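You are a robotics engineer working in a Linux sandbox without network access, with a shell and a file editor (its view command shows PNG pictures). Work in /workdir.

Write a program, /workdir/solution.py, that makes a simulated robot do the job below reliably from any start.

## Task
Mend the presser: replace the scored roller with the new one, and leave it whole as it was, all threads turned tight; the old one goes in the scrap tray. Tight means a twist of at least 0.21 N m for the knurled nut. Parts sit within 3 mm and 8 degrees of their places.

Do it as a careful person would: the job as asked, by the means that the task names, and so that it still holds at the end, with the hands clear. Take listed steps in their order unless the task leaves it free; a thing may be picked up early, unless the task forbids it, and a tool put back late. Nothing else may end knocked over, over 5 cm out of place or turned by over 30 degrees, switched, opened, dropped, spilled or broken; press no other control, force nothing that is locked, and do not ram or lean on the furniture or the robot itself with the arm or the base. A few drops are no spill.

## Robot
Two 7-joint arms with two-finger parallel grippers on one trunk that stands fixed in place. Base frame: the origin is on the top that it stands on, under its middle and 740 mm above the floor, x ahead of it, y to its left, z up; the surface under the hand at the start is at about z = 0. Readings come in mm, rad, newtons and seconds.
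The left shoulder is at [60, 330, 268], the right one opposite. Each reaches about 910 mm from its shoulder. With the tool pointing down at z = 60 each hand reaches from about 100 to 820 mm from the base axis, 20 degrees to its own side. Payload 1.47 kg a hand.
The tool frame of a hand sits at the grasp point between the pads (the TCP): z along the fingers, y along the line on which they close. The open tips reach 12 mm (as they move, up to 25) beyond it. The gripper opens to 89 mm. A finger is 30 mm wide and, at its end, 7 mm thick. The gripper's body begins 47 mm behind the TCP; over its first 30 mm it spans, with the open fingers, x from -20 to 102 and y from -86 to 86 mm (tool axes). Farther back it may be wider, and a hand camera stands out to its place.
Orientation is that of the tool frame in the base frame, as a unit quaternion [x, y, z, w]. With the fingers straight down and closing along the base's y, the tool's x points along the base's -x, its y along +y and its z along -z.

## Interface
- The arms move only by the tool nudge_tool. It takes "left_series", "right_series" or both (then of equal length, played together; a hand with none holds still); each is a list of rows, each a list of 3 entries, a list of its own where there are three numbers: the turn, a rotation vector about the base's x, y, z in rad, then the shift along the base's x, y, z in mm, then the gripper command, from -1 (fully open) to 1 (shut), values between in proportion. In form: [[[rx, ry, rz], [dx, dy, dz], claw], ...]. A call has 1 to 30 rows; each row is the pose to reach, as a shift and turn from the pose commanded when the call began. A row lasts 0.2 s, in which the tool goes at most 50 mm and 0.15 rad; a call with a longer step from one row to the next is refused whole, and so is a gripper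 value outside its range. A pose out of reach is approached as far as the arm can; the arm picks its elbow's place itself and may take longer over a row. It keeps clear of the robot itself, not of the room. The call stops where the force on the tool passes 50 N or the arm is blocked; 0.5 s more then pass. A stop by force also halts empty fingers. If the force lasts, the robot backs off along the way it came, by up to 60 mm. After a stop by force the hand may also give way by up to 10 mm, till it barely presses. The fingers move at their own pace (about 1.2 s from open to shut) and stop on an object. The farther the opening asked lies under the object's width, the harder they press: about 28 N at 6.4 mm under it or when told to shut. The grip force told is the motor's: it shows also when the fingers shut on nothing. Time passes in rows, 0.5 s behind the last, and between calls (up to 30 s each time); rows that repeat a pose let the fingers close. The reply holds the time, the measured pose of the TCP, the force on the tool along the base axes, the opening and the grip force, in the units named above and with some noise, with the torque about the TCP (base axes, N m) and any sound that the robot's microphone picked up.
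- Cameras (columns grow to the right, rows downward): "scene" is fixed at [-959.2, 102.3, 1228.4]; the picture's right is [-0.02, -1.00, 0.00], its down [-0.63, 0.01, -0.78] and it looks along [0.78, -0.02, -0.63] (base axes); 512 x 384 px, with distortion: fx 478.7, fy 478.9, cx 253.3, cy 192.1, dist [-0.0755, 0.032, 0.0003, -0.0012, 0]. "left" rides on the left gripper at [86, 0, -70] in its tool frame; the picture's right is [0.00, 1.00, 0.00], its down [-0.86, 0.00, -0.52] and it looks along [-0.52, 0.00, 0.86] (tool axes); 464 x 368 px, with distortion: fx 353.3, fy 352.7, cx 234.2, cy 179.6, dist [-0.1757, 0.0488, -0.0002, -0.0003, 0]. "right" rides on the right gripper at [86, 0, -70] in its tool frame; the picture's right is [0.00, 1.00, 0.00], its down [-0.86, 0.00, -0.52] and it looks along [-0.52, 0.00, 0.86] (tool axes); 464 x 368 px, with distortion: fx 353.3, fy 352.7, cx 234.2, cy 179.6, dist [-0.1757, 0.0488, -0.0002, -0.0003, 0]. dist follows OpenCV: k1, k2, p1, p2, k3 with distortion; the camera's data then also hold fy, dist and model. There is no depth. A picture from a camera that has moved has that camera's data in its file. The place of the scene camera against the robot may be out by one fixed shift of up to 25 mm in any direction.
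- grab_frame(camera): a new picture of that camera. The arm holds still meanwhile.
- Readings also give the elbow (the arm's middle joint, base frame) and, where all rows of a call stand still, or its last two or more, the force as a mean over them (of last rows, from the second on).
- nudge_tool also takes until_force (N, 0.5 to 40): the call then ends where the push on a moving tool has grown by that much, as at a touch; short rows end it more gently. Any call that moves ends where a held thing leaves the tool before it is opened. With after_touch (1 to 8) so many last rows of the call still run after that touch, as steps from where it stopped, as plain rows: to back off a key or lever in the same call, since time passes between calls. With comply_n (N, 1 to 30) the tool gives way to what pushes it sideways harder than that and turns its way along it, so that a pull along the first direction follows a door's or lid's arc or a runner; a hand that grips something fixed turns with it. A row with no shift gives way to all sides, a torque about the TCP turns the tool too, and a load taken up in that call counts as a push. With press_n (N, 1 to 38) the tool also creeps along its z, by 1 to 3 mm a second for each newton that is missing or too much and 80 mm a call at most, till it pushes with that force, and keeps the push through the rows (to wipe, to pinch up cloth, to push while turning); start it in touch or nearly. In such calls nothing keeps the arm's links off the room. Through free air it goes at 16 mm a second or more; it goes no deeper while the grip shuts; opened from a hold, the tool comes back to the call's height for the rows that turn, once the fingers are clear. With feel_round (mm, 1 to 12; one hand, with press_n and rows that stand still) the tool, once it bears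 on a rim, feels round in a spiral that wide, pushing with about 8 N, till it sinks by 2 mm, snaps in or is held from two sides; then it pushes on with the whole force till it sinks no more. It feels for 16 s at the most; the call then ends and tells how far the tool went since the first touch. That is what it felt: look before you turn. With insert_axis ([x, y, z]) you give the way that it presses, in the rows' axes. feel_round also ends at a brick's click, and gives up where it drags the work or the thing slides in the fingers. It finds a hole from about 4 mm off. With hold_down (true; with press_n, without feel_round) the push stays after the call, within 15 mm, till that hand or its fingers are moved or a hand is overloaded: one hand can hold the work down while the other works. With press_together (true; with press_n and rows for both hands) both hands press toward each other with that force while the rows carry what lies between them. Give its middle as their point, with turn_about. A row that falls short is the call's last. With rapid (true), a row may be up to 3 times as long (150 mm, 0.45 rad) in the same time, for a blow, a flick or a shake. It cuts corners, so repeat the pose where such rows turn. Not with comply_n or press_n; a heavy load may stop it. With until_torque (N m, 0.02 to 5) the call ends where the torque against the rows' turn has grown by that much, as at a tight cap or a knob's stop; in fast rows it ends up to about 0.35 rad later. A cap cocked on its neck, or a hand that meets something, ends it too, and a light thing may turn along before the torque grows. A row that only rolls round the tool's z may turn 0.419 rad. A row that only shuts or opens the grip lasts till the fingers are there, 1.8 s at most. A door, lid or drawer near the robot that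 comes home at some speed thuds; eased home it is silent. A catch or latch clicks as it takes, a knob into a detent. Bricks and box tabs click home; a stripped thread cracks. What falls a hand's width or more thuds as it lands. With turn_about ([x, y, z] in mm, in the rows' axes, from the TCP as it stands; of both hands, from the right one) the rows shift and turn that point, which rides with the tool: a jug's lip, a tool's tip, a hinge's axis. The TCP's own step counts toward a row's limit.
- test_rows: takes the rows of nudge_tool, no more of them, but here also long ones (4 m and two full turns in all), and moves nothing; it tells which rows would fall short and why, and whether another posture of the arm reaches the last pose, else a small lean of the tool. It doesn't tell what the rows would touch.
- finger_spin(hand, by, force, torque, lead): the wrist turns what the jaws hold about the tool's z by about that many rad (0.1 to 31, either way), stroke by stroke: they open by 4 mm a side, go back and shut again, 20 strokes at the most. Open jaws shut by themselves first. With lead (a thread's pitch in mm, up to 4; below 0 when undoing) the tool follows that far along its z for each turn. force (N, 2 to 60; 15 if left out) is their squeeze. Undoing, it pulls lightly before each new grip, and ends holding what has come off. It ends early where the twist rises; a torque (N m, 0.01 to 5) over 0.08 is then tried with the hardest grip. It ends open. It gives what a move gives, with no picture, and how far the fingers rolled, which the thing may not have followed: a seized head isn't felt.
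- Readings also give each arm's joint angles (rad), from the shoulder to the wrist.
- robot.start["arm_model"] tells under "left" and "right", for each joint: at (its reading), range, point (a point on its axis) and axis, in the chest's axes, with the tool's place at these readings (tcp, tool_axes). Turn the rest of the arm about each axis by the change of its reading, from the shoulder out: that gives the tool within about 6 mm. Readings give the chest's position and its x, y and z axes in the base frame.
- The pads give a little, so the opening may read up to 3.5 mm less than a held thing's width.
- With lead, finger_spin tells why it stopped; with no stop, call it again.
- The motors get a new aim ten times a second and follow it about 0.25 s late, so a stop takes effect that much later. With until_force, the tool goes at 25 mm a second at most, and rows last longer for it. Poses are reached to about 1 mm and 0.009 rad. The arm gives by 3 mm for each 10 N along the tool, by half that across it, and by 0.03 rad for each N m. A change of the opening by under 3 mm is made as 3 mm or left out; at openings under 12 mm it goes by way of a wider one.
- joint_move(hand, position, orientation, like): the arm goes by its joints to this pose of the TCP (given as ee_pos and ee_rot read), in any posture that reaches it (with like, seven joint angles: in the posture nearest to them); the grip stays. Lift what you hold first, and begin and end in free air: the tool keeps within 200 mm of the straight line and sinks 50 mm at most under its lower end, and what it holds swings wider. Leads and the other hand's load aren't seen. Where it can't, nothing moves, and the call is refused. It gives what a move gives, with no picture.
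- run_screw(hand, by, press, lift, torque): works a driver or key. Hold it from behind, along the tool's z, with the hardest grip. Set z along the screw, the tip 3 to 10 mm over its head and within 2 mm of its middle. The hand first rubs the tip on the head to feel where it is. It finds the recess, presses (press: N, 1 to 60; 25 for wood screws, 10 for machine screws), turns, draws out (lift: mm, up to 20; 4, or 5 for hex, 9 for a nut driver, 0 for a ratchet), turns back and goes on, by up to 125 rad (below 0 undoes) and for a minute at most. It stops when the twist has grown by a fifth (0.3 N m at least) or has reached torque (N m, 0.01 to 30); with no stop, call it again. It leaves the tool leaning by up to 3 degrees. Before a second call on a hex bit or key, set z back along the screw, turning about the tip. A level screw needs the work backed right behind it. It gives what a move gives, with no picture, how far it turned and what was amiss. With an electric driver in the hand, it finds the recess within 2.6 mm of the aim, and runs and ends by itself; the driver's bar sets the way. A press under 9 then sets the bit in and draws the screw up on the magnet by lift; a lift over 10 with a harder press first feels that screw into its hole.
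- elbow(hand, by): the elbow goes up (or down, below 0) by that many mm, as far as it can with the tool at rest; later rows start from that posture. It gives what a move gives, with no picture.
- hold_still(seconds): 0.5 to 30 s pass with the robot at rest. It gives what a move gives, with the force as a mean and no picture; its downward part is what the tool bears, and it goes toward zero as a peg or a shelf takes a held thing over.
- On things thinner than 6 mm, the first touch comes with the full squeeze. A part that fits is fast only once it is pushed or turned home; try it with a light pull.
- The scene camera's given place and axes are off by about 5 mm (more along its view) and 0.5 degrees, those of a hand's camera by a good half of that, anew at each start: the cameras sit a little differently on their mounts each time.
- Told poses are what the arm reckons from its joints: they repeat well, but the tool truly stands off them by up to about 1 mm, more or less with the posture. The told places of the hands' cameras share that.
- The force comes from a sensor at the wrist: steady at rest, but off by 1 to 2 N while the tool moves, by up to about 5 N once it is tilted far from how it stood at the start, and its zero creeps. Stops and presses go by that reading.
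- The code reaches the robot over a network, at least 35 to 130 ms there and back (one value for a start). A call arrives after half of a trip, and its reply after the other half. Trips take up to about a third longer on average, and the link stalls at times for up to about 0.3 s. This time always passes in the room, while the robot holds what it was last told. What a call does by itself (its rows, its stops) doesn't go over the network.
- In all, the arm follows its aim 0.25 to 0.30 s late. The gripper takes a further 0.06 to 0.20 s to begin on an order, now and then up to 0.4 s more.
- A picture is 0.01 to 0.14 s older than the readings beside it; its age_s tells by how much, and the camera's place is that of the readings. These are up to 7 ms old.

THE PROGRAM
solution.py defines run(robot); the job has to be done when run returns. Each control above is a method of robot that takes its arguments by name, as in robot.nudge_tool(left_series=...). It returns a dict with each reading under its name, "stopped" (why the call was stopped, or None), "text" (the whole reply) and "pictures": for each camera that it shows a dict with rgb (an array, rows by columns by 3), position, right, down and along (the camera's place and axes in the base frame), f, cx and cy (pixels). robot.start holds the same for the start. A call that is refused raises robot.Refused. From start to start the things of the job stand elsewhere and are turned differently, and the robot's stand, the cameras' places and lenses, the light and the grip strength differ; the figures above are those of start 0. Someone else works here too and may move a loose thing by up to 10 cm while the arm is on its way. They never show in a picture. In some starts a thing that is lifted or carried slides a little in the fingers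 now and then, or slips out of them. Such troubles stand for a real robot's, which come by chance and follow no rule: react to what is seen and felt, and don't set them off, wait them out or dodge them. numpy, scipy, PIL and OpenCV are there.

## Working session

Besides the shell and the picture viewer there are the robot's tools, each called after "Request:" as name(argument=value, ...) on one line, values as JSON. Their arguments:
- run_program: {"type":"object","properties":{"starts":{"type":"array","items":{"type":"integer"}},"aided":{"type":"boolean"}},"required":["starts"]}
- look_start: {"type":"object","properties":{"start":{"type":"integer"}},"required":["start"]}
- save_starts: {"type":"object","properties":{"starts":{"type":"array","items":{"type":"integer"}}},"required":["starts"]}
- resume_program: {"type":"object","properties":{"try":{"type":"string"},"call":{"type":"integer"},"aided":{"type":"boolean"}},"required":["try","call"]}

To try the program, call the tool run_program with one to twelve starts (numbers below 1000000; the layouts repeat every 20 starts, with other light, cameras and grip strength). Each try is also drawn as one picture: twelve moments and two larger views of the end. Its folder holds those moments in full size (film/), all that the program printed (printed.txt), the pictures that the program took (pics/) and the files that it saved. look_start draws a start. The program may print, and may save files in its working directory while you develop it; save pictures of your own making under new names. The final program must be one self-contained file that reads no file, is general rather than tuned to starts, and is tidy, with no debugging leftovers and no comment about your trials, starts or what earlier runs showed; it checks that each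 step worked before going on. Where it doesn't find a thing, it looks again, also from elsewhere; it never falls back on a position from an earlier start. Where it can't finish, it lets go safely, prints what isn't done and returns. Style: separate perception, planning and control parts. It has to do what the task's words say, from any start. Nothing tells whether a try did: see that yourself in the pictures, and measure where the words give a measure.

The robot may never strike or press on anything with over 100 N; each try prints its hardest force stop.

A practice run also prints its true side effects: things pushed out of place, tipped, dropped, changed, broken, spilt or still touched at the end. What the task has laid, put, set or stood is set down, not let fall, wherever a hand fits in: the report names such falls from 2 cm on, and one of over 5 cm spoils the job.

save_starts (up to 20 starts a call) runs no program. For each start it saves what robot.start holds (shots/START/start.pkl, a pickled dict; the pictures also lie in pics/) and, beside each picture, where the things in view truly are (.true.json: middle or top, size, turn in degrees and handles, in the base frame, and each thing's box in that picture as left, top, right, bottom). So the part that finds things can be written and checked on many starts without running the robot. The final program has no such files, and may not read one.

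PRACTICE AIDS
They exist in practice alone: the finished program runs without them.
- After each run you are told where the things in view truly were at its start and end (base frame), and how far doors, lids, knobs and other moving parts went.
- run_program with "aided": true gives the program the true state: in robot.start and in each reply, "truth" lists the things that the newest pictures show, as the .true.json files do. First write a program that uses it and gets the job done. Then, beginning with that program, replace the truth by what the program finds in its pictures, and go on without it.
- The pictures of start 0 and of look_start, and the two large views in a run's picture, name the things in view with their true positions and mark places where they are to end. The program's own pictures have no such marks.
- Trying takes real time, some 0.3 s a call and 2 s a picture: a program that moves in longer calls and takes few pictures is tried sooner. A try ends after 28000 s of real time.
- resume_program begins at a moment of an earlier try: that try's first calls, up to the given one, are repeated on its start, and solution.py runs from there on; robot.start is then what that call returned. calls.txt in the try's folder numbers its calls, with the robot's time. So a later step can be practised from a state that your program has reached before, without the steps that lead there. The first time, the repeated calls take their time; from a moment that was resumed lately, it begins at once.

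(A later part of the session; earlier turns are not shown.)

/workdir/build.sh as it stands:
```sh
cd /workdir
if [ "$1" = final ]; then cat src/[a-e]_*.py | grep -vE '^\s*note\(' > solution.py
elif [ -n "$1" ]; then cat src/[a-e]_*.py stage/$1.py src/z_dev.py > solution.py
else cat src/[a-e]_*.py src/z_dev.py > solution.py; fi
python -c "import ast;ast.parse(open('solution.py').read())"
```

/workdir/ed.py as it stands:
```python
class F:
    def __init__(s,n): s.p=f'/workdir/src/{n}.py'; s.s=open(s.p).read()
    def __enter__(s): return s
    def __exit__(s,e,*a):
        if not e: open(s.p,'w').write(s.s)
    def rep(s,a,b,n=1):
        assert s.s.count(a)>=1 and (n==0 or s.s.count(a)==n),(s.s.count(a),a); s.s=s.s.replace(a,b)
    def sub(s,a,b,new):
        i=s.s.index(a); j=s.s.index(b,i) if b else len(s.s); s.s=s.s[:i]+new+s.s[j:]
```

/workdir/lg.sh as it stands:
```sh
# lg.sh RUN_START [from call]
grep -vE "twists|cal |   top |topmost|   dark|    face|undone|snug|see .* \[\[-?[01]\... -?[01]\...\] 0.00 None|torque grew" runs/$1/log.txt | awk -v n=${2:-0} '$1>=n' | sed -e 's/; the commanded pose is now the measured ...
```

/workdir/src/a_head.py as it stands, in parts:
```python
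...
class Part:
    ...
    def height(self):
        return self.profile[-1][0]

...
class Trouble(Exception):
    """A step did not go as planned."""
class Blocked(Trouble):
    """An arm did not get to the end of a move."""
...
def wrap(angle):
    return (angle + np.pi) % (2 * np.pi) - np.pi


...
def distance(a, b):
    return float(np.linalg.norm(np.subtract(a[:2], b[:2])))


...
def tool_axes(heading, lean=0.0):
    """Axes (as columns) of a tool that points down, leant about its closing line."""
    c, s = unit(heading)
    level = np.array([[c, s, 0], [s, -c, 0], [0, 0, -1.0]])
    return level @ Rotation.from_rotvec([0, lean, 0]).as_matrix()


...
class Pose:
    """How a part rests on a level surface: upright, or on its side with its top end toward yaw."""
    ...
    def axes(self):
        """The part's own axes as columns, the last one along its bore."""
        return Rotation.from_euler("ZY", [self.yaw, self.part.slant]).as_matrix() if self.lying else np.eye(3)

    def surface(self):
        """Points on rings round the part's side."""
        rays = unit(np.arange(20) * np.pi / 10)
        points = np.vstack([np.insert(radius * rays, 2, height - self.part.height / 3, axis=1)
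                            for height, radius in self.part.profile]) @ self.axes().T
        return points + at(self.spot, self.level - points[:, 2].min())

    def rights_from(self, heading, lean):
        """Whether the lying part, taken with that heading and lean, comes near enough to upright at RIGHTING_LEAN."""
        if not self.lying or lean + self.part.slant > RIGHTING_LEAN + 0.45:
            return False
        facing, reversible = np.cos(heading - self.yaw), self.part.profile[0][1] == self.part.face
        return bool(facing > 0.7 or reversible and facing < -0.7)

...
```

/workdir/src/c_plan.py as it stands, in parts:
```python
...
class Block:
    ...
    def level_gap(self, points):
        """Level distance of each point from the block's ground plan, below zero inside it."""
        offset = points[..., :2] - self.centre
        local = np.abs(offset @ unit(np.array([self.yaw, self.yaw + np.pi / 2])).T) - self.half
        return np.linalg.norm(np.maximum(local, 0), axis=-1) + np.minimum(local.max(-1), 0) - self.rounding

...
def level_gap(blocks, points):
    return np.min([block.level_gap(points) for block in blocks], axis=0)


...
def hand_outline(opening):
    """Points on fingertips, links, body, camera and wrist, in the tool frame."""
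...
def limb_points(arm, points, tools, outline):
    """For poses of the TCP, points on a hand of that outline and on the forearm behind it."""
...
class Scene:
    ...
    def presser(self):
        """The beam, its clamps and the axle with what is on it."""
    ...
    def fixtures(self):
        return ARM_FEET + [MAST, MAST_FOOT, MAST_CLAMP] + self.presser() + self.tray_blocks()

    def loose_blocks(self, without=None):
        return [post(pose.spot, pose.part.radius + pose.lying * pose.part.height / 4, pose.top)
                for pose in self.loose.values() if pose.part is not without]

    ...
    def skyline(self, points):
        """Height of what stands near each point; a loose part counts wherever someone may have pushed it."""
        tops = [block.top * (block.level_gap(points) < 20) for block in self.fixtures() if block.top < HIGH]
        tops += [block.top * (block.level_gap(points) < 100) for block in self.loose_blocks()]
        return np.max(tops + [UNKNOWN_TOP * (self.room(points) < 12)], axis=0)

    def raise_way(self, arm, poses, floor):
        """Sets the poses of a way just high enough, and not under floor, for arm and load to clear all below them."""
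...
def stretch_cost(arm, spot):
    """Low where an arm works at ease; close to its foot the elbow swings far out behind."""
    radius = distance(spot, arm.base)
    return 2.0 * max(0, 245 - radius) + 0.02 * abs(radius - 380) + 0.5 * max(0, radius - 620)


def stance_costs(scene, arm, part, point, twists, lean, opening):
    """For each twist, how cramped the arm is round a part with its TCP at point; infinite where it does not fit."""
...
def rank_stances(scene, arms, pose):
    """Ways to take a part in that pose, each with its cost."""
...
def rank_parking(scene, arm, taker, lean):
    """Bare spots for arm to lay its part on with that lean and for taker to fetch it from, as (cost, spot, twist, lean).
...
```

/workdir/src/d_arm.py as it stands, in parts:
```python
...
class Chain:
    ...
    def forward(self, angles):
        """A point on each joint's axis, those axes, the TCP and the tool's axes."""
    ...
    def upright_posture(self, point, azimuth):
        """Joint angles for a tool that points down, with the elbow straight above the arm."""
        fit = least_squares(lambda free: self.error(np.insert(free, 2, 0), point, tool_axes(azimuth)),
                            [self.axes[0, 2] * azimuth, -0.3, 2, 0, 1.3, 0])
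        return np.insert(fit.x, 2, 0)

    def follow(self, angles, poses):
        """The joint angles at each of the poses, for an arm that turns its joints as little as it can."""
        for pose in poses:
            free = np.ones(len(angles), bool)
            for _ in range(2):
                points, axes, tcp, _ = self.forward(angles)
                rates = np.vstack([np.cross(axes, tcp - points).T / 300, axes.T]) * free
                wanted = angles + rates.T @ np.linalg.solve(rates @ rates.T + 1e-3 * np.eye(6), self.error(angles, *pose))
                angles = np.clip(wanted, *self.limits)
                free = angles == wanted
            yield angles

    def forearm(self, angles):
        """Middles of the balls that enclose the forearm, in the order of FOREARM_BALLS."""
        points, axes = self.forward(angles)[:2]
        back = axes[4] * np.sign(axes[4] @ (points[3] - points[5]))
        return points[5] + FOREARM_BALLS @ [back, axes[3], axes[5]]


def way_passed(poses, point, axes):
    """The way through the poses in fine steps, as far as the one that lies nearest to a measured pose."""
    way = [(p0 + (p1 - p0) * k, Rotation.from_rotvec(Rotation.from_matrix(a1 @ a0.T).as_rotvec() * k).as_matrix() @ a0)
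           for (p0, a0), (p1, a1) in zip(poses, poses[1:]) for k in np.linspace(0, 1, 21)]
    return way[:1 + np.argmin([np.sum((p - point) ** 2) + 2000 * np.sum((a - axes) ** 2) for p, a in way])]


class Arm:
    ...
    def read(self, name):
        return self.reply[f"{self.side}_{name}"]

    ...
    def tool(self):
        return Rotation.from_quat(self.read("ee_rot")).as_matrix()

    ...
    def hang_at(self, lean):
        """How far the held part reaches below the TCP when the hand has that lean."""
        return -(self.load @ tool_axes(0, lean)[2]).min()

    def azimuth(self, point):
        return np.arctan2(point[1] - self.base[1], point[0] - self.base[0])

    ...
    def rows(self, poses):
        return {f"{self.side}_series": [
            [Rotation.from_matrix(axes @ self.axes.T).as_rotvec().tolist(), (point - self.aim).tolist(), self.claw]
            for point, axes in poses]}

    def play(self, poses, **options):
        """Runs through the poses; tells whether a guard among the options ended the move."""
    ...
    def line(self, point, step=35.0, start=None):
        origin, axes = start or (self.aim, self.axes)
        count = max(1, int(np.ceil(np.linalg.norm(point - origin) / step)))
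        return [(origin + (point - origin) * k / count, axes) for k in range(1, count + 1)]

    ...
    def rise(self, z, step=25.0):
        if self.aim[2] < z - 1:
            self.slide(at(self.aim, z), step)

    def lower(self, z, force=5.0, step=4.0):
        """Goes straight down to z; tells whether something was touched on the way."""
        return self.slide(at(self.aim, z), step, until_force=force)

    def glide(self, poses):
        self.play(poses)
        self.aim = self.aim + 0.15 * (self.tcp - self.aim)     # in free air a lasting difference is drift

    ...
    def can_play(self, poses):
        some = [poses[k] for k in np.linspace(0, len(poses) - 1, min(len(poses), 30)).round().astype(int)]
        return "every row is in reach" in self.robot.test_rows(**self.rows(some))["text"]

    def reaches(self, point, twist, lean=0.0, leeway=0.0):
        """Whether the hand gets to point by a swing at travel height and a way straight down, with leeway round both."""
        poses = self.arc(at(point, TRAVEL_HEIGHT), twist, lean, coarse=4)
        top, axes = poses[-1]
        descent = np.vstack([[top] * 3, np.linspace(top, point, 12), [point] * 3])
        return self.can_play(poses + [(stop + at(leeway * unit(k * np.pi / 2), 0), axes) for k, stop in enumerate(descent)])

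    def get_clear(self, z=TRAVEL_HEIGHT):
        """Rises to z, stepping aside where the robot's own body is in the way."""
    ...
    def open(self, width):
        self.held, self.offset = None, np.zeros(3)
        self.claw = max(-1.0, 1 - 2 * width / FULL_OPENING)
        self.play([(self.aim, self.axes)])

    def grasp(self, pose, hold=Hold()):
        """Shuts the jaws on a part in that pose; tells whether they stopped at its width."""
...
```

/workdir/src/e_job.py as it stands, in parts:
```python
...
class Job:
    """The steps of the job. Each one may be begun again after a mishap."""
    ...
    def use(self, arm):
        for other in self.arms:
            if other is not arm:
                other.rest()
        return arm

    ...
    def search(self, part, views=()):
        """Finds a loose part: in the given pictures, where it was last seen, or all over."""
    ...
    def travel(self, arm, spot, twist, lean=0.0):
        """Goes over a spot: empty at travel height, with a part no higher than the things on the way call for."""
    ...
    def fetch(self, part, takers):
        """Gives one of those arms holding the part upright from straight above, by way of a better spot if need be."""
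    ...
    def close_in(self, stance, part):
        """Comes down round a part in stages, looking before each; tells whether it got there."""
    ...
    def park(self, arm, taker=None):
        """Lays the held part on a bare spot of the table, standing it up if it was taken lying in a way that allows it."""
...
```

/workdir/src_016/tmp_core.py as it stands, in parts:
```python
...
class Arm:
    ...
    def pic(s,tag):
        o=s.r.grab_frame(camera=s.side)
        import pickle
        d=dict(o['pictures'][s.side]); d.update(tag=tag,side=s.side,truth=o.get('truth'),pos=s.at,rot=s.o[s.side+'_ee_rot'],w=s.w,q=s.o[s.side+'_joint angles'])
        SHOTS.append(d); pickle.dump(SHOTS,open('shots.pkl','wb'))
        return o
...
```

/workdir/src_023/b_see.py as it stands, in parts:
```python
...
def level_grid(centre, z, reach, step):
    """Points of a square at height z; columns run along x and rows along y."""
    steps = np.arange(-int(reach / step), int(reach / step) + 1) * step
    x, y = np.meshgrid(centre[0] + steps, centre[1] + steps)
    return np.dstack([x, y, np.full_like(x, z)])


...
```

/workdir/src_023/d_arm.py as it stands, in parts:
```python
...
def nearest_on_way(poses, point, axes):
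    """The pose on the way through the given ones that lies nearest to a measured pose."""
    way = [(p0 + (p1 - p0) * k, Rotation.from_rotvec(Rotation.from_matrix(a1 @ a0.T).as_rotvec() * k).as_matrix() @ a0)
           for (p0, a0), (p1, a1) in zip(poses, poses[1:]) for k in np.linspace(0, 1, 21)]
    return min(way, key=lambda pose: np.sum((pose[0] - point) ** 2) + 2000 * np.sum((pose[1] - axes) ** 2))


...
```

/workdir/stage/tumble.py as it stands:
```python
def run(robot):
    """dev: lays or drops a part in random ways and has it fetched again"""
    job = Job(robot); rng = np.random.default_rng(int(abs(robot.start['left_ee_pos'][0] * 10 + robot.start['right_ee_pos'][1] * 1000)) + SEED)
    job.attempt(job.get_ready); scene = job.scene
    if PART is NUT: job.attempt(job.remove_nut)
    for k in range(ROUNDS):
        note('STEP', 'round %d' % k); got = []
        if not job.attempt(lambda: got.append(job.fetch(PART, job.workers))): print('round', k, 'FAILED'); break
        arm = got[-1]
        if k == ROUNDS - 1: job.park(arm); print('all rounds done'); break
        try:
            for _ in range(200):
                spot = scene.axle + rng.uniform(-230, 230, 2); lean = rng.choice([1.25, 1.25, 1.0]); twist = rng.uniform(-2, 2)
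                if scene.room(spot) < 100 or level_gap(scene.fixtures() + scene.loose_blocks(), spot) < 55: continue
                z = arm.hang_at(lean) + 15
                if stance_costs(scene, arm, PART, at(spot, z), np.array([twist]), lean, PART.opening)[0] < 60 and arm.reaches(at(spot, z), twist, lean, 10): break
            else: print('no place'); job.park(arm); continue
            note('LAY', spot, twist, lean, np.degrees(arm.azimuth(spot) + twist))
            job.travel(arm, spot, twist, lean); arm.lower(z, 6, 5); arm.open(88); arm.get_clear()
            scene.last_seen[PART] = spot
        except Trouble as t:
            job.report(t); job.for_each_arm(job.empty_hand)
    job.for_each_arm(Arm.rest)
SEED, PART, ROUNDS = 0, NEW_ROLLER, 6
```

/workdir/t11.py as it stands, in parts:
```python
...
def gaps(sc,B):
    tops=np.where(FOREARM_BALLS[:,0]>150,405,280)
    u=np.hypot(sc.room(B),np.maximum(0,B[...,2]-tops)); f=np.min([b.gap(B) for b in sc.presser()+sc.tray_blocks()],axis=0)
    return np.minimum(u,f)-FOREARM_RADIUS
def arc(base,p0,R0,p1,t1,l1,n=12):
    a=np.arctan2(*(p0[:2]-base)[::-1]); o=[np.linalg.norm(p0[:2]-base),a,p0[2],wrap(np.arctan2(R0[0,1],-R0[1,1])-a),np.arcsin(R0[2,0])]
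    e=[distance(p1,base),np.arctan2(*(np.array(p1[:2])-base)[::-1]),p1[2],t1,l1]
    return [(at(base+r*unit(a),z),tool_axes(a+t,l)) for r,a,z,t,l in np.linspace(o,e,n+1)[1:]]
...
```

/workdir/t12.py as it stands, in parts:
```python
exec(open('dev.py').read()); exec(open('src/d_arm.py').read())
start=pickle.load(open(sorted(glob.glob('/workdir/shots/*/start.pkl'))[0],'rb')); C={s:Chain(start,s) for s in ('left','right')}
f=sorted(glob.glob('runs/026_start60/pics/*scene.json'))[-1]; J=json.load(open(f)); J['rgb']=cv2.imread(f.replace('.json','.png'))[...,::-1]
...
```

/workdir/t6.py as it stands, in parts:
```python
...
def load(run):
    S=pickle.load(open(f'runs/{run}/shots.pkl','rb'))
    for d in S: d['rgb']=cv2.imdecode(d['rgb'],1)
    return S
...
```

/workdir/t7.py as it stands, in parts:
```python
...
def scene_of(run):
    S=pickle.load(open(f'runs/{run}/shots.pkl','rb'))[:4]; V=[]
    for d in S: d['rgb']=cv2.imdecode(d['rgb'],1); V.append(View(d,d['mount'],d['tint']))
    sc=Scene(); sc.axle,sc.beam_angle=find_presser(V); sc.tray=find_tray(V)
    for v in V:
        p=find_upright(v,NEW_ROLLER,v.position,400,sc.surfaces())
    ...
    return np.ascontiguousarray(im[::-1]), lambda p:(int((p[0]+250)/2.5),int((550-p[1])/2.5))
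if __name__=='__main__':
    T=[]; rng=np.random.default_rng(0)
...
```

View /workdir/pics/m.png

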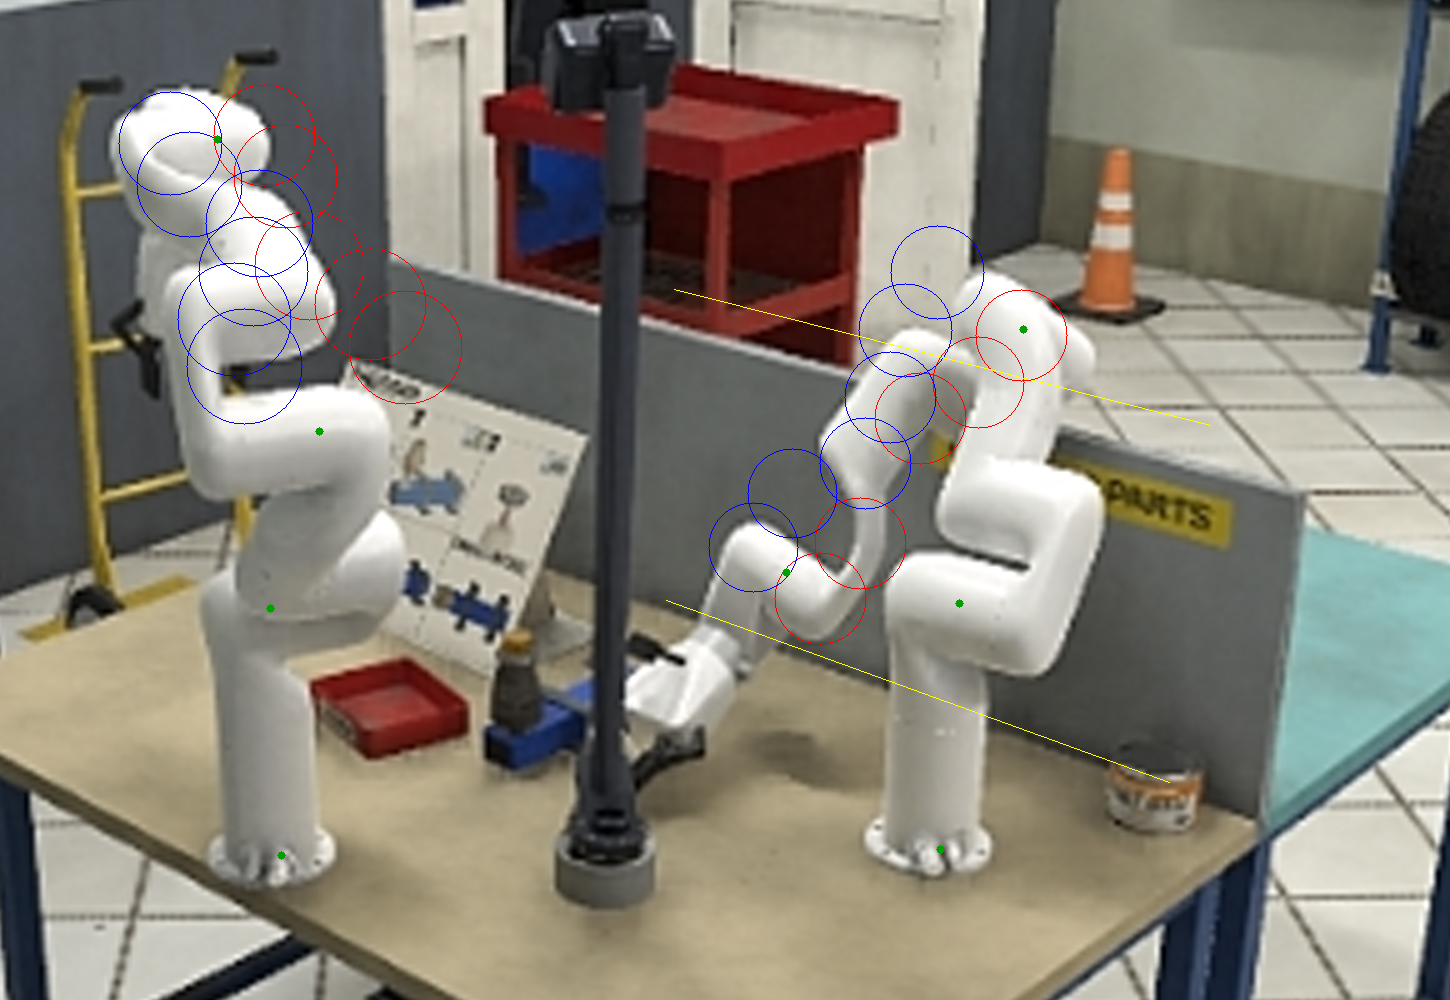

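Request:
resume_program(try="runs/024_start73", call=122, aided=true)

```text
start 73: the program ran to its end; ended at 144 s after 1 calls; force stops 0; side effects: br roller is still touched; picture: runs/027_start73/film.png
truly, at the start (base frame, mm): roller middle [151.0, 34.0, 35.0], turned -78.0 degrees; retaining washer middle [330.0, 151.0, 131.0], turned -135.0 degrees; knurled nut middle [330.0, 151.0, 144.0], turned -135.0 degrees; scored roller middle [330.0, 151.0, 91.0], turned -135.0 degrees; scrap top [433.0, 312.0, 4.0], turned -102.0 degrees; scrap tray middle [433.0, 312.0, 20.0], turned -102.0 degrees
truly, at the end (base frame, mm): roller middle [136.0, 46.0, 165.0], turned 55.0 degrees; retaining washer middle [330.0, 151.0, 131.0], turned -135.0 degrees; knurled nut middle [330.0, 151.0, 144.0], turned -135.0 degrees; scored roller middle [330.0, 151.0, 91.0], turned -135.0 degrees; scrap top [433.0, 312.0, 4.0], turned -102.0 degrees; scrap tray middle [433.0, 312.0, 20.0], turned -102.0 degrees
left [-110.9, 268.1, 504.1] [-0.351, -0.833, -0.014, 2.046, -0.009, 1.929, 0.014] [235.0, 400.1, 449.9]
right [255.0, -414.0, 476.0] [2.485, -0.782, -1.562, 2.505, 0.325, 0.855, -1.939] [138.0, 44.3, 166.3]
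```

```bash
cd /workdir && python - <<'E'
from ed import F
with F('c_plan') as f:
    f.sub("FOREARM_RADIUS","LEANS = (",'''FOREARM_RADIUS = 48.0
# Balls round the forearm: how far from the wrist, toward the elbow joint, along that joint and along the wrist joint.
FOREARM_BALLS = np.array([(back, 0, side * by_elbow, side * by_wrist) for side in (-1, 1) for back, by_elbow, by_wrist in
                          ((0, 0, 45), (70, 0, 45), (140, 0, 0), (220, 25, 0), (310, 55, 0))]
                         + [(FOREARM, 1, side * 90, 0) for side in (-1, 1)])
''')
with F('a_head') as f:
    f.rep("TRAVEL_HEIGHT =","FOREARM = 342.0                     # from the wrist to the bend beside the elbow\nTRAVEL_HEIGHT =")
with F('d_arm') as f:
    f.rep("return points[5] + FOREARM_BALLS @ [back, axes[3], axes[5]]","return points[5] + FOREARM_BALLS @ [back, points[3] - points[5] - FOREARM * back, axes[3], axes[5]]")
E
cat >> t11.py <<'E'
if sys.argv[1]=='ev':
    c=C['right']; np.set_printoptions(precision=2)
    for run,q in (('024_start73',[2.485,-0.782,-1.562,2.505,0.325,0.855,-1.939]),('024_start60',[2.468,-0.67,-1.927,2.756,0.913,0.625,-2.651])):
        q=np.array(q); print(gaps(scene_of(run),c.forearm(q)).round()); t,T=c.forward(q)[2:]; a=np.arctan2(t[1]+330,t[0]-60); tw,l=wrap(np.arctan2(T[0,1],-T[1,1])-a),np.arcsin(T[2,0]); print(t,tw,l)
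        if '73' in run:
            d=[d for d in pickle.load(open(f'runs/{run}/shots.pkl','rb')) if d['n']<=114][-1]
            for n in (4,8,30): print(list(c.follow(np.array(d['q']),arc(c.points[0,:2],d['pos'],Rotation.from_quat(d['rot']).as_matrix(),t,tw,l,n)))[-1])
E
python t11.py ev | cut -c1-150; sh lg.sh 024_start73 114 200 | head -4
```

```text
024_start60 right hit [ 53.  22.  33. -48.   9. 108.  73.  33.  -9.  64.  10. 112.] [2.57, -0.55, -2.01, 2.73, 1.05, 0.74, -2.75] 8 ms
024_start62 left hit nut [ 79.  22.  -5. -13. -43.  60.  35.  -5.  12. -15. -48. -15.] [-0.61, -1.2, 1.91, 2.08, 2.39, 0.23, -1.12] 8 ms
024_start73 right hit [138. 164. 173.  71.  53. 151. 198. 173. 102. 125.  10. 138.] [2.96, -0.55, -1.99, 2.19, 0.46, 1.31, -2.27] 7 ms
024_start62 left ok [122. 139. 178. 142. 117. 152. 182. 178. 183. 211. 127. 166.] [0.53, 0.66, -0.71, 2.18, 1.18, 1.69, -2.92] 7 ms
024_start73 left ok [ 26.  95. 159. 198. 227.  84.  97. 159. 176. 189. 165. 139.] [0.76, 0.18, -0.41, 2.83, 1.26, 1.26, -3.01] 8 ms
024_start73 left ok [ 42.  -2.  -1. -19. -48.  72.  36.  -1. -21. -48. -48. -48.] [-0.43, -1.68, 1.79, 2.14, 0.65, 1.62, 1.73] 7 ms
024_start73 right ok [ 89.  77. 114.  73.  79. 105. 160. 114. 114. 160.  65. 172.] [0.65, 0.44, -0.06, 2.4, 1.22, 1.37, -2.85] 7 ms
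023_start62 left ok [ 57.  58.  96. 106. 140.  58. 103.  96.  57.  43. 145.  90.] [1.09, 0.94, 0.22, 1.48, -1.59, 1.22, 2.33] 7 ms
023_start62 right ok [117. 104.  87.  93.  80.  36.  54.  87.  96.  58.  41.  -2.] [1.92, 1.59, -1.29, 1.21, 0.28, 1.27, 1.74] 8 ms
[132.  83.  98. -25.  -1. 166. 157.  98.  15.  77. -40.  92.]
[138.17  44.63 166.35] 1.3389879298623653 1.0386559561829587
[ 1.91 -0.05 -0.99  2.48  1.02  1.18 -2.46]
[ 2.49 -0.55 -1.57  2.48  0.59  0.95 -2.14]
[ 2.49 -0.72 -1.56  2.5   0.4   0.87 -1.99]
[ 52.  15.  15. -48. -18. 105.  63.  15. -33.  46. -19.  94.]
[157.61 -21.09  52.72] 1.05372907283805 1.1382438732847273
120 138s LAY [134.76 47.42] 1.74 1.25 178.54
121 138s way new roller [151.23 33.53 54.00] [134.76 47.42] [78 80 81 81 100 117 118 119 120 121 122 122 122 117 114 106 122 157 164 168 168 168 168 168]
122 144s   > right stopped in row 22 (right hand): the arm was blocked (forearm on something outside) [the right forearm leant on something, up to 31 N] [137.90 44.10 166.40] 56.80 
122 144s TROUBLE the right arm stopped: stopped in row 22 (right hand): the arm was blocked (forearm on something outside)
```

```bash
cd /workdir && python - <<'E'
from ed import F
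with F('a_head') as f:
    f.rep("from dataclasses import dataclass\n","from dataclasses import dataclass\nfrom heapq import heappop, heappush\n")
with F('c_plan') as f:
    f.rep("UNKNOWN_TOP = 280.0                 # what may stand on ground that was not seen to be bare",
          "UNKNOWN_TOP, WALL_TOP = 280.0, 400.0    # how high things on ground not seen to be bare may be: as a rule, and at most")
    f.sub("def limb_points(","class Scene:",'''def placed(outline, poses):
    """The points of an outline, given in the tool frame, at each of the poses."""
    return np.array([outline @ axes.T + point for point, axes in poses])


''')
    f.rep('''        self.distances = MAP_STEP * cv2.distanceTransform(1 - unknown, cv2.DIST_L2, 5)''',
          '''        self.distances = MAP_STEP * (cv2.distanceTransform(1 - unknown, cv2.DIST_L2, 5) - cv2.distanceTransform(unknown, cv2.DIST_L2, 5))''')
    f.rep('"""Level distance of each point from unknown ground."""','"""Level distance of each point from unknown ground, below zero over it."""')
    f.sub("        points, tools = (np.array(column)","        order = np.arange",'''        hands, level = placed(arm.outline, poses), poses[0][0][2]
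        needed = np.maximum(np.minimum(level + (self.skyline(hands) + WAY_MARGIN - hands[..., 2]).max(1), HIGH), floor)
''')
    f.sub("        heights = np.maximum((needed","def stretch_cost",'''        heights = np.maximum((needed - 35 * np.maximum(np.abs(order[:, None] - order) - 1, 0)).max(1), level - 35 * order)
        return [(at(point, z), axes) for (point, axes), z in zip(poses, heights)]

    def way(self, arm, spot, twist, lean, floor=0.0):
        """Poses to over a spot, just high enough for the things on the way and, with an empty hand, down to travel height."""
        level = [(arm.aim, arm.axes)] + arm.arc(at(spot, arm.aim[2]), twist, lean)
        if not arm.held:
            floor = np.linspace(max(arm.aim[2], TRAVEL_HEIGHT), TRAVEL_HEIGHT, len(level))
        way = self.raise_way(arm, level, floor)
        way = arm.line(way[0][0]) + way[1:]
        return way if arm.held else way + arm.line(at(spot, TRAVEL_HEIGHT), start=way[-1])

    def doubtful(self, arm, poses):
        """For each pose, whether the hand is close to something that may stand on unknown ground."""
        hands = placed(arm.outline, poses)
        return ((self.room(hands) < 12) & (hands[..., 2] < WALL_TOP)).any(1)

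    def crowding(self, arm, poses):
        """By how much the forearm lacks room: at the worst place on a way, plus at its end."""
        balls = arm.forearms(poses)
        tops = np.where(FOREARM_BALLS[:, 0] > FOREARM / 2, WALL_TOP, UNKNOWN_TOP)
        gaps = [np.hypot(np.maximum(0, self.room(balls)), np.maximum(0, balls[..., 2] - tops))]
        gaps += [block.gap(balls) for block in self.presser()]
        lack = np.maximum(0, FOREARM_RADIUS + 15 - np.min(gaps, axis=(0, 2)))
        return lack.max() + lack[-1]


def best_first(costs, surcharge):
    """The choices in the order of cost plus surcharge; the surcharge, never negative, is reckoned only where it matters."""
    queue = sorted((cost, k, False, choice) for k, (choice, cost) in enumerate(costs.items()))
    while queue:
        cost, k, final, choice = heappop(queue)
        if final:
            note("   cost", costs[choice], cost - costs[choice])
            yield choice
        else:
            heappush(queue, (cost + surcharge(*choice), k, True, choice))


''')
    f.sub('''    tools = np.array([tool_axes(arm.azimuth(point) + twist, lean)''',"@dataclass(frozen=True)\nclass Stance",'''    tools = [tool_axes(arm.azimuth(point) + twist, lean) for twist in twists]
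    hands = placed(hand_outline(opening), product([point], tools))
    known = np.min([block.gap(hands) for block in scene.fixtures() + scene.loose_blocks(part)], axis=(0, 2))
    room = scene.room(hands).min(-1)
    gaps = np.minimum(known, room + 6)
    shoulder = np.linalg.norm(hands[..., :2] - arm.base * [1, -1], axis=-1).min(-1)
    stretch = np.array([stretch_cost(arm, point - WRIST * tool[:, 2]) for tool in tools])
    costs = (np.maximum(0, 25 - gaps) + 15 * np.maximum(0, 3 - gaps) + np.maximum(0, 20 - room)
             + 0.5 * np.maximum(0, 160 - shoulder) + 3 * np.abs(twists) + stretch)
    return np.where((gaps > (-8 if lean < RIGHTING_LEAN else 12)) & (stretch < 40) & (np.abs(twists) < 2.7), costs, np.inf)


''')
    f.sub("def rank_parking","def longest_run",'''def rank_parking(scene, arm, taker, lean):
    """Costs of laying the held part, with that lean, on bare spots where taker gets it, by (spot, twist, lean).

    A part that is laid on its side needs room for the hand that is to stand it up.
    """
    part, spots = arm.held, level_grid(scene.axle, 0, 360, 30.0).reshape(-1, 3)[:, :2]
    room, gaps = scene.room(spots), level_gap(scene.fixtures(), spots)
    cramp = np.maximum(0, 200 - level_gap(ARM_FEET, spots)) + np.maximum(0, 130 - MAST.level_gap(spots))
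    length = np.linalg.norm(spots - arm.aim[:2], axis=-1) + np.linalg.norm(spots - scene.axle, axis=-1)
    spot_costs = 0.15 * np.maximum(0, 130 - room) + 0.2 * np.maximum(0, 80 - gaps) + 0.3 * cramp + 0.05 * length
    bare = (room > 65) & (gaps > 45) & (level_gap(scene.loose_blocks(part) + ARM_FEET, spots) > part.radius + 35)
    twists, costs = np.radians(np.arange(-120, 121, 30)), {}
    for k in sorted(np.flatnonzero(bare), key=lambda k: spot_costs[k]):
        spot = tuple(spots[k])
        if len(costs) < 200 and stretch_cost(taker, spot) < 10:
            stances = stance_costs(scene, arm, part, at(spot, arm.hang_at(lean)), twists, lean, arm.release_opening)
            if arm.load_lies and lean < RIGHTING_LEAN:
                stances += 150 + stance_costs(scene, arm, part, at(spot, LYING_GRIP), wrap(twists + arm.load_yaw), -0.3, part.opening)
            costs |= {(spot, twist, lean): spot_costs[k] + cost + 2 * abs(twist - arm.twist)
                      for twist, cost in zip(twists, stances) if cost < np.inf}
    return costs


''')
with F('d_arm') as f:
    f.rep('''                self.aim, self.axes = nearest_on_way([(self.aim, self.axes)] + batch, self.tcp, self.tool)
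            else:''','''                self.aim, self.axes = passed[-1]
            else:''')
    f.rep('''            stopped, short = self.reply["stopped"] or "", "out of reach" in self.reply["text"]
''','''            stopped, short = self.reply["stopped"] or "", "out of reach" in self.reply["text"]
            passed = way_passed([(self.aim, self.axes)] + batch, self.tcp, self.tool) if stopped else []
''')
    f.rep('''            if stopped or short and''','''            if "blocked" in stopped:
                self.reply = self.robot.nudge_tool(**self.rows(passed[::-7][:9]))
                self.aim, self.axes = passed[::-7][:9][-1]
            if stopped or short and''')
    f.rep('''    def can_play(self, poses):''','''    def forearms(self, poses):
        """Where the balls round the forearm will be at each of the poses."""
        return np.array([self.chain.forearm(angles) for angles in self.chain.follow(np.array(self.read("joint angles")), poses)])

    def can_play(self, poses):''')
    f.rep("self.chain.upright_posture(point, azimuth, 0.0)","self.chain.upright_posture(point, azimuth)")
    f.rep('''    def glide(self, poses):
        self.play(poses)
        self.aim = self.aim + 0.15 * (self.tcp - self.aim)     # in free air a lasting difference is drift
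''','''    def glide(self, poses, gently=False):
        if self.play(poses, **({"until_force": 10} if gently else {})):
            raise Blocked(f"the {self.side} hand met something on its way")
        self.aim = self.aim + 0.15 * (self.tcp - self.aim)     # in free air a lasting difference is drift
''')
with F('e_job') as f:
    f.sub("    def travel(self, arm, spot","    def fetch(self",'''    def travel(self, arm, spot, twist, lean=0.0):
        """Goes over a spot, with a part as low as the way allows, and gently wherever the hand may meet something."""
        scene = self.scene
        way, higher = (scene.way(arm, spot, twist, lean, floor) for floor in (0, TRAVEL_HEIGHT))
        if arm.held and (scene.crowding(arm, way) > scene.crowding(arm, higher) + 50 or not arm.can_play(way)):
            way = higher
        note("way", arm.held.name, arm.aim, spot, [int(p[2]) for p, _ in way]) if arm.held else None
        doubts = scene.doubtful(arm, way)
        note("  gently", doubts.sum(), len(doubts)) if doubts.any() else None
        for gently, stretch in groupby(zip(doubts, way), lambda pair: pair[0]):
            arm.glide([pose for _, pose in stretch], gently)

    def stance(self, pose, arms, preferred=()):
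        """The stance best suited to take a part in that pose among those that can be reached and have not failed."""
        @cache
        def crowding(stance):
            arm, point = stance.arm, stance.point(pose)
            way = self.scene.way(arm, point, stance.twist, stance.lean)
            return self.scene.crowding(arm, way + arm.line(point, start=way[-1]))

        failed = [stance for part, spot, stance in self.failures if part is pose.part and distance(spot, pose.spot) < 15]
        costs = {(stance, leeway): cost + 45 * sum(map(stance.likeness, failed)) - 40 * (stance.arm in preferred) - 2 * leeway
                 for stance, cost in rank_stances(self.scene, arms, pose).items() for leeway in (16, 3)}
        for stance, leeway in best_first(costs, lambda stance, leeway: 0.4 * crowding(stance)):
            self.use(stance.arm).get_clear()
            if stance.arm.reaches(stance.point(pose), stance.twist, stance.lean, leeway):
                note("stance", pose.part.name, stance.arm.side, stance.twist, stance.lean, stance.hold.cost, costs[stance, leeway] + 32, crowding(stance), pose.spot, leeway)
                return stance
        raise Trouble(f"no hand gets to where the {pose.part.name} is needed")

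    def pick_up(self, part, takers):
        """Takes a loose part, following it if it has been moved; gives the arm that holds it."""
        loose = self.scene.loose
        for _ in range(6):
            if part not in loose:
                self.search(part)
            pose = loose[part]
            stance = self.stance(pose, self.arms, takers)
            arm = stance.arm
            self.failures.append((part, pose.spot, stance))
            arm.open(part.opening - stance.hold.narrower)
            self.travel(arm, stance.point(pose), stance.twist, stance.lean)
            arm.lower(min(TRAVEL_HEIGHT, pose.top + 220 + 330 * min(stance.lean, 0)) - 1)
            if self.close_in(stance, part) and arm.grasp(loose[part], stance.hold):
                del loose[part], self.failures[-1]
                arm.rise(arm.aim[2] + WAY_MARGIN, 8)
                return arm
            if pose.lying:
                loose.pop(part, None)
            arm.open(part.opening - stance.hold.narrower)
            arm.get_clear()
        raise Trouble(f"the {part.name} could not be picked up")

''')
    f.sub('''        part, tried = arm.held, []''','''                tried.append(spot)''','''        def hazard(spot, twist, lean):
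            way = self.scene.way(arm, spot, twist, lean)
            heights = np.array([point[2] for point, _ in way])
            crowding = self.scene.crowding(arm, way + arm.line(at(spot, arm.hang_at(lean)), start=way[-1]))
            return 0.01 * (heights - heights.min()).sum() + (5 if lean == RIGHTING_LEAN else 0.4) * crowding

        part, costs, tried = arm.held, {}, []
        for lean in [arm.lean] + [RIGHTING_LEAN] * arm.load_rights:
            costs |= rank_parking(self.scene, arm, taker or self.workers[0], lean)
        for spot, twist, lean in best_first(costs, hazard):
            if all(distance(spot, other) > 50 for other in tried) and arm.reaches(at(spot, arm.hang_at(lean)), twist, lean, 12):
                note("park", part.name, spot, twist, lean, costs[spot, twist, lean], hazard(spot, twist, lean))
''')
with F('a_head') as f:
    f.rep("from heapq","from functools import cache\nfrom heapq")
with F('c_plan') as f:
    f.rep('''            note("   cost", costs[choice], cost - costs[choice])\n''','')
E
cat > t13.py <<'E'
# offline: a fake robot to plan with
exec(open('t7.py').read().split("if __name__")[0]); exec(open('src/d_arm.py').read()); exec(open('src/e_job.py').read())
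start=pickle.load(open(sorted(glob.glob('/workdir/shots/*/start.pkl'))[0],'rb'))
class R:
    start=start; Refused=KeyError
    def test_rows(s,**k): return dict(text='every row is in reach')
def put(arm,point,twist=0.,lean=0.,jump=False):
    q=arm.chain.upright_posture(point,arm.azimuth(point)) if jump else list(arm.chain.follow(np.array(arm.read('joint angles')),arm.arc(point,twist,lean)))[-1]
    arm.aim,arm.axes=point,tool_axes(arm.azimuth(point)+twist,lean); s=arm.side
    arm.reply={**arm.reply,s+'_joint angles':q,s+'_ee_pos':point}
def job_of(run):
    j=Job(R()); j.scene=scene_of(run); j.workers=j.arms; j.use=lambda a:a
    for a in j.arms: put(a,a.rest_point,jump=True); a.get_clear=lambda *k:None
    return j
def take(j,pose,st):
    a=st.arm; p=st.point(pose); put(a,at(p,235),st.twist,st.lean); put(a,p,st.twist,st.lean)
    a.held=pose.part; a.held_width=2*pose.part.radius-1; a.load=(pose.surface()-p)@a.axes; a.load_yaw=pose.yaw-a.heading if pose.lying else None; a.load_rights=pose.rights_from(a.heading,a.lean)
    put(a,p+[0,0,16],st.twist,st.lean); return a
class Done(Exception): pass
def stop(*a): raise Done
def fm(x): return '%.2f'%x if isinstance(x,float) else str(np.round(x).tolist()) if isinstance(x,(tuple,np.ndarray)) else str(x)
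def note(*a):
    if a[0] in('stance','park'): print('  ',' '.join(map(fm,a)),end='')
if __name__=='__main__':
    for run in sys.argv[1:]:
        j=job_of(run); j.travel=stop; t=time.process_time(); print(run,end='')
        j.stance(Pose(OLD_ROLLER,j.scene.tray[0],14),j.arms); print(end='\n          ')
        j.stance(j.scene.loose[NEW_ROLLER],j.arms,j.arms); print(' %.1fs'%(time.process_time()-t))
E
python t13.py $(cd runs; ls -d 018_* 019_start5[24-9] 019_start63) | sed 's/stance//; s/roller//' 
```

```text
018_start40    scored  left -0.26 0.00 0.00 5.73 0.00 [364.0, 221.0] 16
              new  left 0.00 0.00 0.00 -37.72 0.00 [237.0, -131.0] 16 0.9s
018_start41    scored  left 0.52 0.00 0.00 8.04 0.00 [313.0, 218.0] 16
              new  left 0.52 0.00 0.00 -3.12 0.00 [119.0, -169.0] 16 1.0s
018_start42    scored  right -1.83 0.00 0.00 12.06 0.00 [214.0, 188.0] 16
              new  left -1.57 0.00 0.00 -7.54 0.00 [150.0, -152.0] 16 1.1s
018_start44    scored  left -0.26 0.00 0.00 4.48 0.00 [403.0, 296.0] 16
              new  left 0.26 0.00 0.00 -32.93 0.00 [197.0, -140.0] 16 1.0s
018_start45    scored  left 0.00 0.00 0.00 4.16 0.00 [406.0, 194.0] 16
              new  right 0.00 0.00 0.00 -38.20 0.00 [210.0, 115.0] 16 0.9s
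018_start46    scored  right 0.26 0.00 0.00 6.51 0.00 [322.0, 116.0] 16
              new  left 0.79 0.00 0.00 -17.43 0.00 [101.0, -131.0] 16 0.9s
018_start47    scored  left 0.00 0.00 0.00 2.84 0.00 [355.0, 107.0] 16
              new  left -0.79 0.00 0.00 3.04 0.00 [56.0, -139.0] 16 1.1s
018_start48    scored  left 0.79 0.00 0.00 7.94 0.00 [412.0, 149.0] 16
              new  left 0.52 0.00 0.00 -18.11 0.00 [94.0, -63.0] 16 0.9s
018_start49    scored  left -0.26 0.00 0.00 4.54 0.00 [442.0, 188.0] 16
              new  left 0.00 0.00 0.00 -37.24 0.00 [239.0, -156.0] 16 0.9s
018_start50    scored  right 0.52 0.00 0.00 7.48 10.94 [268.0, 137.0] 16
              new  left 0.79 0.00 0.00 -27.72 0.00 [109.0, -88.0] 16 0.9s
018_start51    scored  right -1.05 0.00 0.00 12.32 0.00 [268.0, 257.0] 16
              new  left -0.52 0.00 0.00 -36.00 0.00 [268.0, -126.0] 16 0.9s
018_start53    scored  left -0.26 0.00 0.00 3.62 0.00 [433.0, 311.0] 16
              new  right -0.79 0.00 0.00 -37.54 2.12 [153.0, 33.0] 16 0.9s
019_start52    scored  left 0.26 0.00 0.00 6.50 0.00 [256.0, 491.0] 16
              new  left 0.00 0.00 0.00 -39.34 0.00 [186.0, -63.0] 16 0.8s
019_start54    scored  left 2.09 0.00 0.00 9.28 0.00 [391.0, 131.0] 16
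              new  right 2.62 0.17 0.00 -12.69 0.00 [171.0, -140.0] 16 1.0s
019_start55    scored  left -0.26 0.00 0.00 3.46 0.00 [421.0, 290.0] 16
              new  right -0.52 0.00 0.00 -17.07 15.93 [120.0, 23.0] 16 1.0s
019_start56    scored  left -0.26 0.00 0.00 6.23 0.00 [307.0, 149.0] 16
              new  left 0.79 0.00 0.00 -20.12 0.00 [101.0, -126.0] 16 0.9s
019_start57    scored  left -0.52 0.00 0.00 5.20 0.00 [400.0, 239.0] 16
              new  left 0.00 0.00 0.00 -36.84 0.00 [268.0, -166.0] 16 0.8s
019_start58    scored  left 0.26 0.00 0.00 5.43 0.00 [292.0, 182.0] 16
              new  right 2.62 0.17 0.00 -10.24 0.00 [156.0, -147.0] 16 1.0s
019_start59    scored  left 2.62 0.17 0.00 30.69 0.00 [262.0, 401.0] 16
              new  left 0.00 0.00 0.00 -39.47 0.00 [183.0, -1.0] 16 0.8s
019_start63    scored  right -1.57 0.00 0.00 13.10 0.00 [250.0, 221.0] 16
              new  left 0.79 -0.30 0.00 29.37 0.00 [42.0, -96.0] 16 1.0s
```

```bash
cd /workdir && cat > t14.py <<'E'
exec(open('t13.py').read().split("if __name__")[0].replace('.split("if __name__")','.split("if __nam"+"e__")') if 0 else open('t13.py').read().rsplit("if __name__",1)[0])
rng=np.random.default_rng(int(sys.argv[1]))
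for run in sys.argv[2:]:
    sc=scene_of(run); scene_of_=scene_of; scene_of=lambda r:sc; sc.loose={}; sc.axle_bare=True; n=0
    while n<7:
        spot=sc.axle+rng.uniform(-280,280,2); pose=Pose(NEW_ROLLER,spot,0,rng.uniform(-3,3)); P=pose.surface()
        if level_gap([b for b in sc.fixtures() if b is not MAST_CLAMP],P).min()<0 or sc.room(P).min()<0: continue
        n+=1; j=job_of(run); j.travel=stop; print(run[-2:],np.round(spot),'%.1f'%pose.yaw,end='')
        try: st=j.stance(pose,j.arms,j.arms)
        except Trouble: print('  NONE'); continue
        a=take(j,pose,st); t=time.process_time()
        try: j.park(a)
        except Done: print(' %.1fs'%(time.process_time()-t), 'R' if a.load_rights else '')
        except Trouble: print('  NO PLACE')
    scene_of=scene_of_
E
(python t14.py 0 018_start40 018_start42 018_start46 > /tmp/a.txt & python t14.py 1 018_start53 019_start52 018_start47 > /tmp/b.txt; wait); cat /tmp/a.txt /tmp/b.txt | sed -E 's/stance new roller//; s/park new roller/P/; s/\[[-0-9., ]+\] (16|3)   P/ P/; s/ +/ /g'
```

```text
40 [499. 257.] -3.0 right 2.37 -0.30 0.00 -26.00 14.00 P [105.0, -160.0] 2.09 1.15 82.65 18.60 3.4s R
40 [ 455. -181.] 1.4 right 1.02 -0.30 0.00 -73.83 0.00 P [495.0, -100.0] 0.00 1.15 36.97 0.89 1.1s R
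40 [143. 37.] -2.8 left -1.53 0.35 0.00 44.58 0.00 P [195.0, -40.0] -1.05 0.35 171.94 2.67 0.3s 
40 [ 45. 176.] 0.9 right 2.42 0.00 0.00 2.74 0.00 P [195.0, -100.0] 1.57 0.00 190.85 1.06 0.5s 
40 [379. 94.] -1.1 left -2.06 0.17 50 135.31 0.00 P [225.0, -100.0] -1.57 0.17 181.68 5.85 0.4s 
40 [247. 298.] 2.6 right -1.82 0.00 0.00 2.86 0.00 P [225.0, -100.0] -2.09 0.00 193.53 14.55 1.0s 
40 [175. 120.] -1.1 right 0.75 0.00 0.00 -13.87 0.00 P [225.0, -100.0] 1.05 0.00 184.86 9.52 0.5s 
42 [ 44. 221.] -2.6 right -2.70 -0.30 50 111.78 126.00 P [400.0, 250.0] -2.09 -0.30 244.79 29.85 1.4s 
42 [ 98. -186.] -0.3 left 1.20 -0.30 15 -0.75 0.00 P [250.0, -260.0] 0.52 1.15 86.02 1.27 5.1s R
42 [ 137. -159.] -2.5 right 2.68 0.35 0.00 5.32 13.28 P [340.0, -200.0] -1.05 0.35 208.69 18.87 1.0s 
42 [-31. 82.] 2.6 right -0.81 -0.30 50 243.07 64.02 P [370.0, 160.0] -0.52 -0.30 246.16 42.89 1.6s 
42 [ 432. -206.] 1.4 right -2.09 0.00 0.00 79.51 4.09 P [370.0, 190.0] -1.05 0.00 228.87 51.48 2.4s 
42 [429. 272.] -2.9 left 0.39 0.00 0.00 -38.72 0.00 P [430.0, 280.0] 0.52 0.00 179.64 0.00 0.2s 
42 [394. 279.] 2.7 left -0.25 0.00 0.00 -38.41 0.00 P [400.0, 250.0] -0.52 0.00 179.87 0.00 0.2s 
46 [354. 247.] -1.4 left -1.13 -0.17 0.00 -67.09 0.00 P [335.0, 280.0] -1.57 1.15 23.35 2.90 0.7s R
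46 [ 98. -29.] 2.8 left 1.12 -0.17 0.00 83.83 16.01 P [335.0, 340.0] 1.05 -0.17 203.92 16.38 1.4s 
46 [ 220. -125.] -1.5 NONE
46 [ 402. -144.] -2.3 left -1.31 -0.30 15 -24.90 51.88 P [335.0, 280.0] -1.57 1.15 42.54 44.89 4.7s R
46 [66. 58.] 0.3 right 0.37 -0.30 50 225.49 0.00 P [155.0, 100.0] 1.57 -0.30 230.45 7.43 0.9s 
46 [136. 188.] 0.8 right -0.67 -0.30 0.00 -19.08 0.00 P [395.0, 310.0] -0.52 1.15 44.25 1.44 1.4s R
46 [238. 205.] -2.1 right -1.81 0.00 50 40.30 0.00 P [305.0, 280.0] -2.09 0.00 242.56 12.35 1.0s 
53 [337. 407.] -2.1 left -0.81 0.00 50 14.45 0.00 P [360.0, 515.0] 0.52 0.00 182.33 1.92 0.3s 
53 [235. 317.] -1.2 left -1.10 -0.45 0.00 -63.80 0.00 P [420.0, 455.0] -2.09 1.15 43.17 3.03 2.0s R
53 [304. -50.] -0.6 left 0.42 -0.30 0.00 -73.49 0.00 P [300.0, -85.0] 0.00 1.15 17.21 1.77 0.6s R
53 [164. 22.] 1.5 right 0.22 -0.30 0.00 -63.60 0.00 P [210.0, 95.0] 0.52 1.15 15.23 3.88 1.0s R
53 [207. 147.] 2.9 right 1.61 -0.30 0.00 -48.70 0.00 P [240.0, 65.0] 0.52 1.15 22.72 5.88 1.4s R
53 [589. 281.] 0.2 left 1.90 -0.45 50 142.45 0.00 P [480.0, 485.0] 1.57 -0.45 189.64 19.34 1.4s 
53 [205. -35.] 2.8 left 0.87 0.00 0.00 -37.13 0.00 P [240.0, -25.0] 1.05 0.00 172.28 0.00 0.3s 
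52 [189. -25.] 0.7 right -0.43 -0.30 0.00 -81.34 0.00 P [180.0, 70.0] 0.52 1.15 16.87 2.13 0.7s R
52 [232. 56.] 2.0 left -0.09 0.00 0.00 -38.60 0.00 P [240.0, 40.0] 1.57 0.00 173.73 0.16 0.3s 
52 [341. 17.] 1.8 right 0.92 -0.17 0.00 -53.74 0.00 P [270.0, 40.0] 0.52 1.15 17.31 1.13 0.7s R
52 [ 53. -86.] 0.9 left 0.87 -0.17 50 62.46 5.13 P [180.0, 10.0] 0.00 -0.17 174.43 5.64 0.6s 
52 [303. 378.] -1.3 left -1.50 -0.17 0.00 -51.78 0.00 P [150.0, 10.0] -1.57 1.15 36.53 23.91 4.4s R
52 [440. -6.] -0.1 left 0.62 -0.30 0.00 -77.39 0.00 P [420.0, 10.0] 0.52 1.15 19.46 1.77 0.6s R
52 [401. 147.] 0.5 left -0.57 0.00 50 104.50 0.00 P [270.0, 40.0] -1.05 0.00 174.74 3.83 0.5s 
47 [373. 226.] 1.0 left 1.28 -0.17 15 -37.28 0.00 P [400.0, 250.0] -1.05 1.15 29.55 3.34 1.1s R
47 [ 48. 160.] -1.7 right -0.18 0.17 0.00 45.23 58.59 P [220.0, 130.0] 2.09 0.17 219.19 0.53 1.1s 
47 [ 376. -235.] 2.0 right 1.66 -0.17 0.00 -50.68 55.46 P [100.0, -80.0] 1.05 1.15 62.68 39.58 3.3s R
47 [101. 34.] -1.8 right -0.14 0.00 15 150.00 0.00 P [370.0, -170.0] 2.09 0.00 214.82 15.58 1.2s 
47 [ 468. -134.] -1.5 left -2.17 -0.45 50 165.00 13.99 P [370.0, 310.0] -0.52 -0.45 199.89 49.64 2.9s 
47 [ 301. -198.] -0.7 right -1.24 -0.17 0.00 -40.14 0.00 P [430.0, 370.0] 0.00 1.15 56.97 45.02 3.5s R
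47 [146. 102.] -0.3 right -1.64 -0.30 0.00 -56.42 0.00 P [310.0, 340.0] 1.05 1.15 59.63 55.04 2.8s R
```

```bash
cd /workdir && python - <<'E'
s=open('stage/tumble.py').read()
s=s.replace("[0] < 60 and arm.reaches(at(spot, z), twist, lean, 10): break","[0] < 60 and scene.crowding(arm, (w := scene.way(arm, spot, twist, lean)) + arm.line(at(spot, z), start=w[-1])) == 0 and arm.reaches(at(spot, z), twist, lean, 10): break")
s=s.replace("range(200)","range(400)").replace("NEW_ROLLER, 6","NEW_ROLLER, 5")
open('stage/tumble.py','w').write(s)
E
sh build.sh tumble
```

```text
(no output)
```

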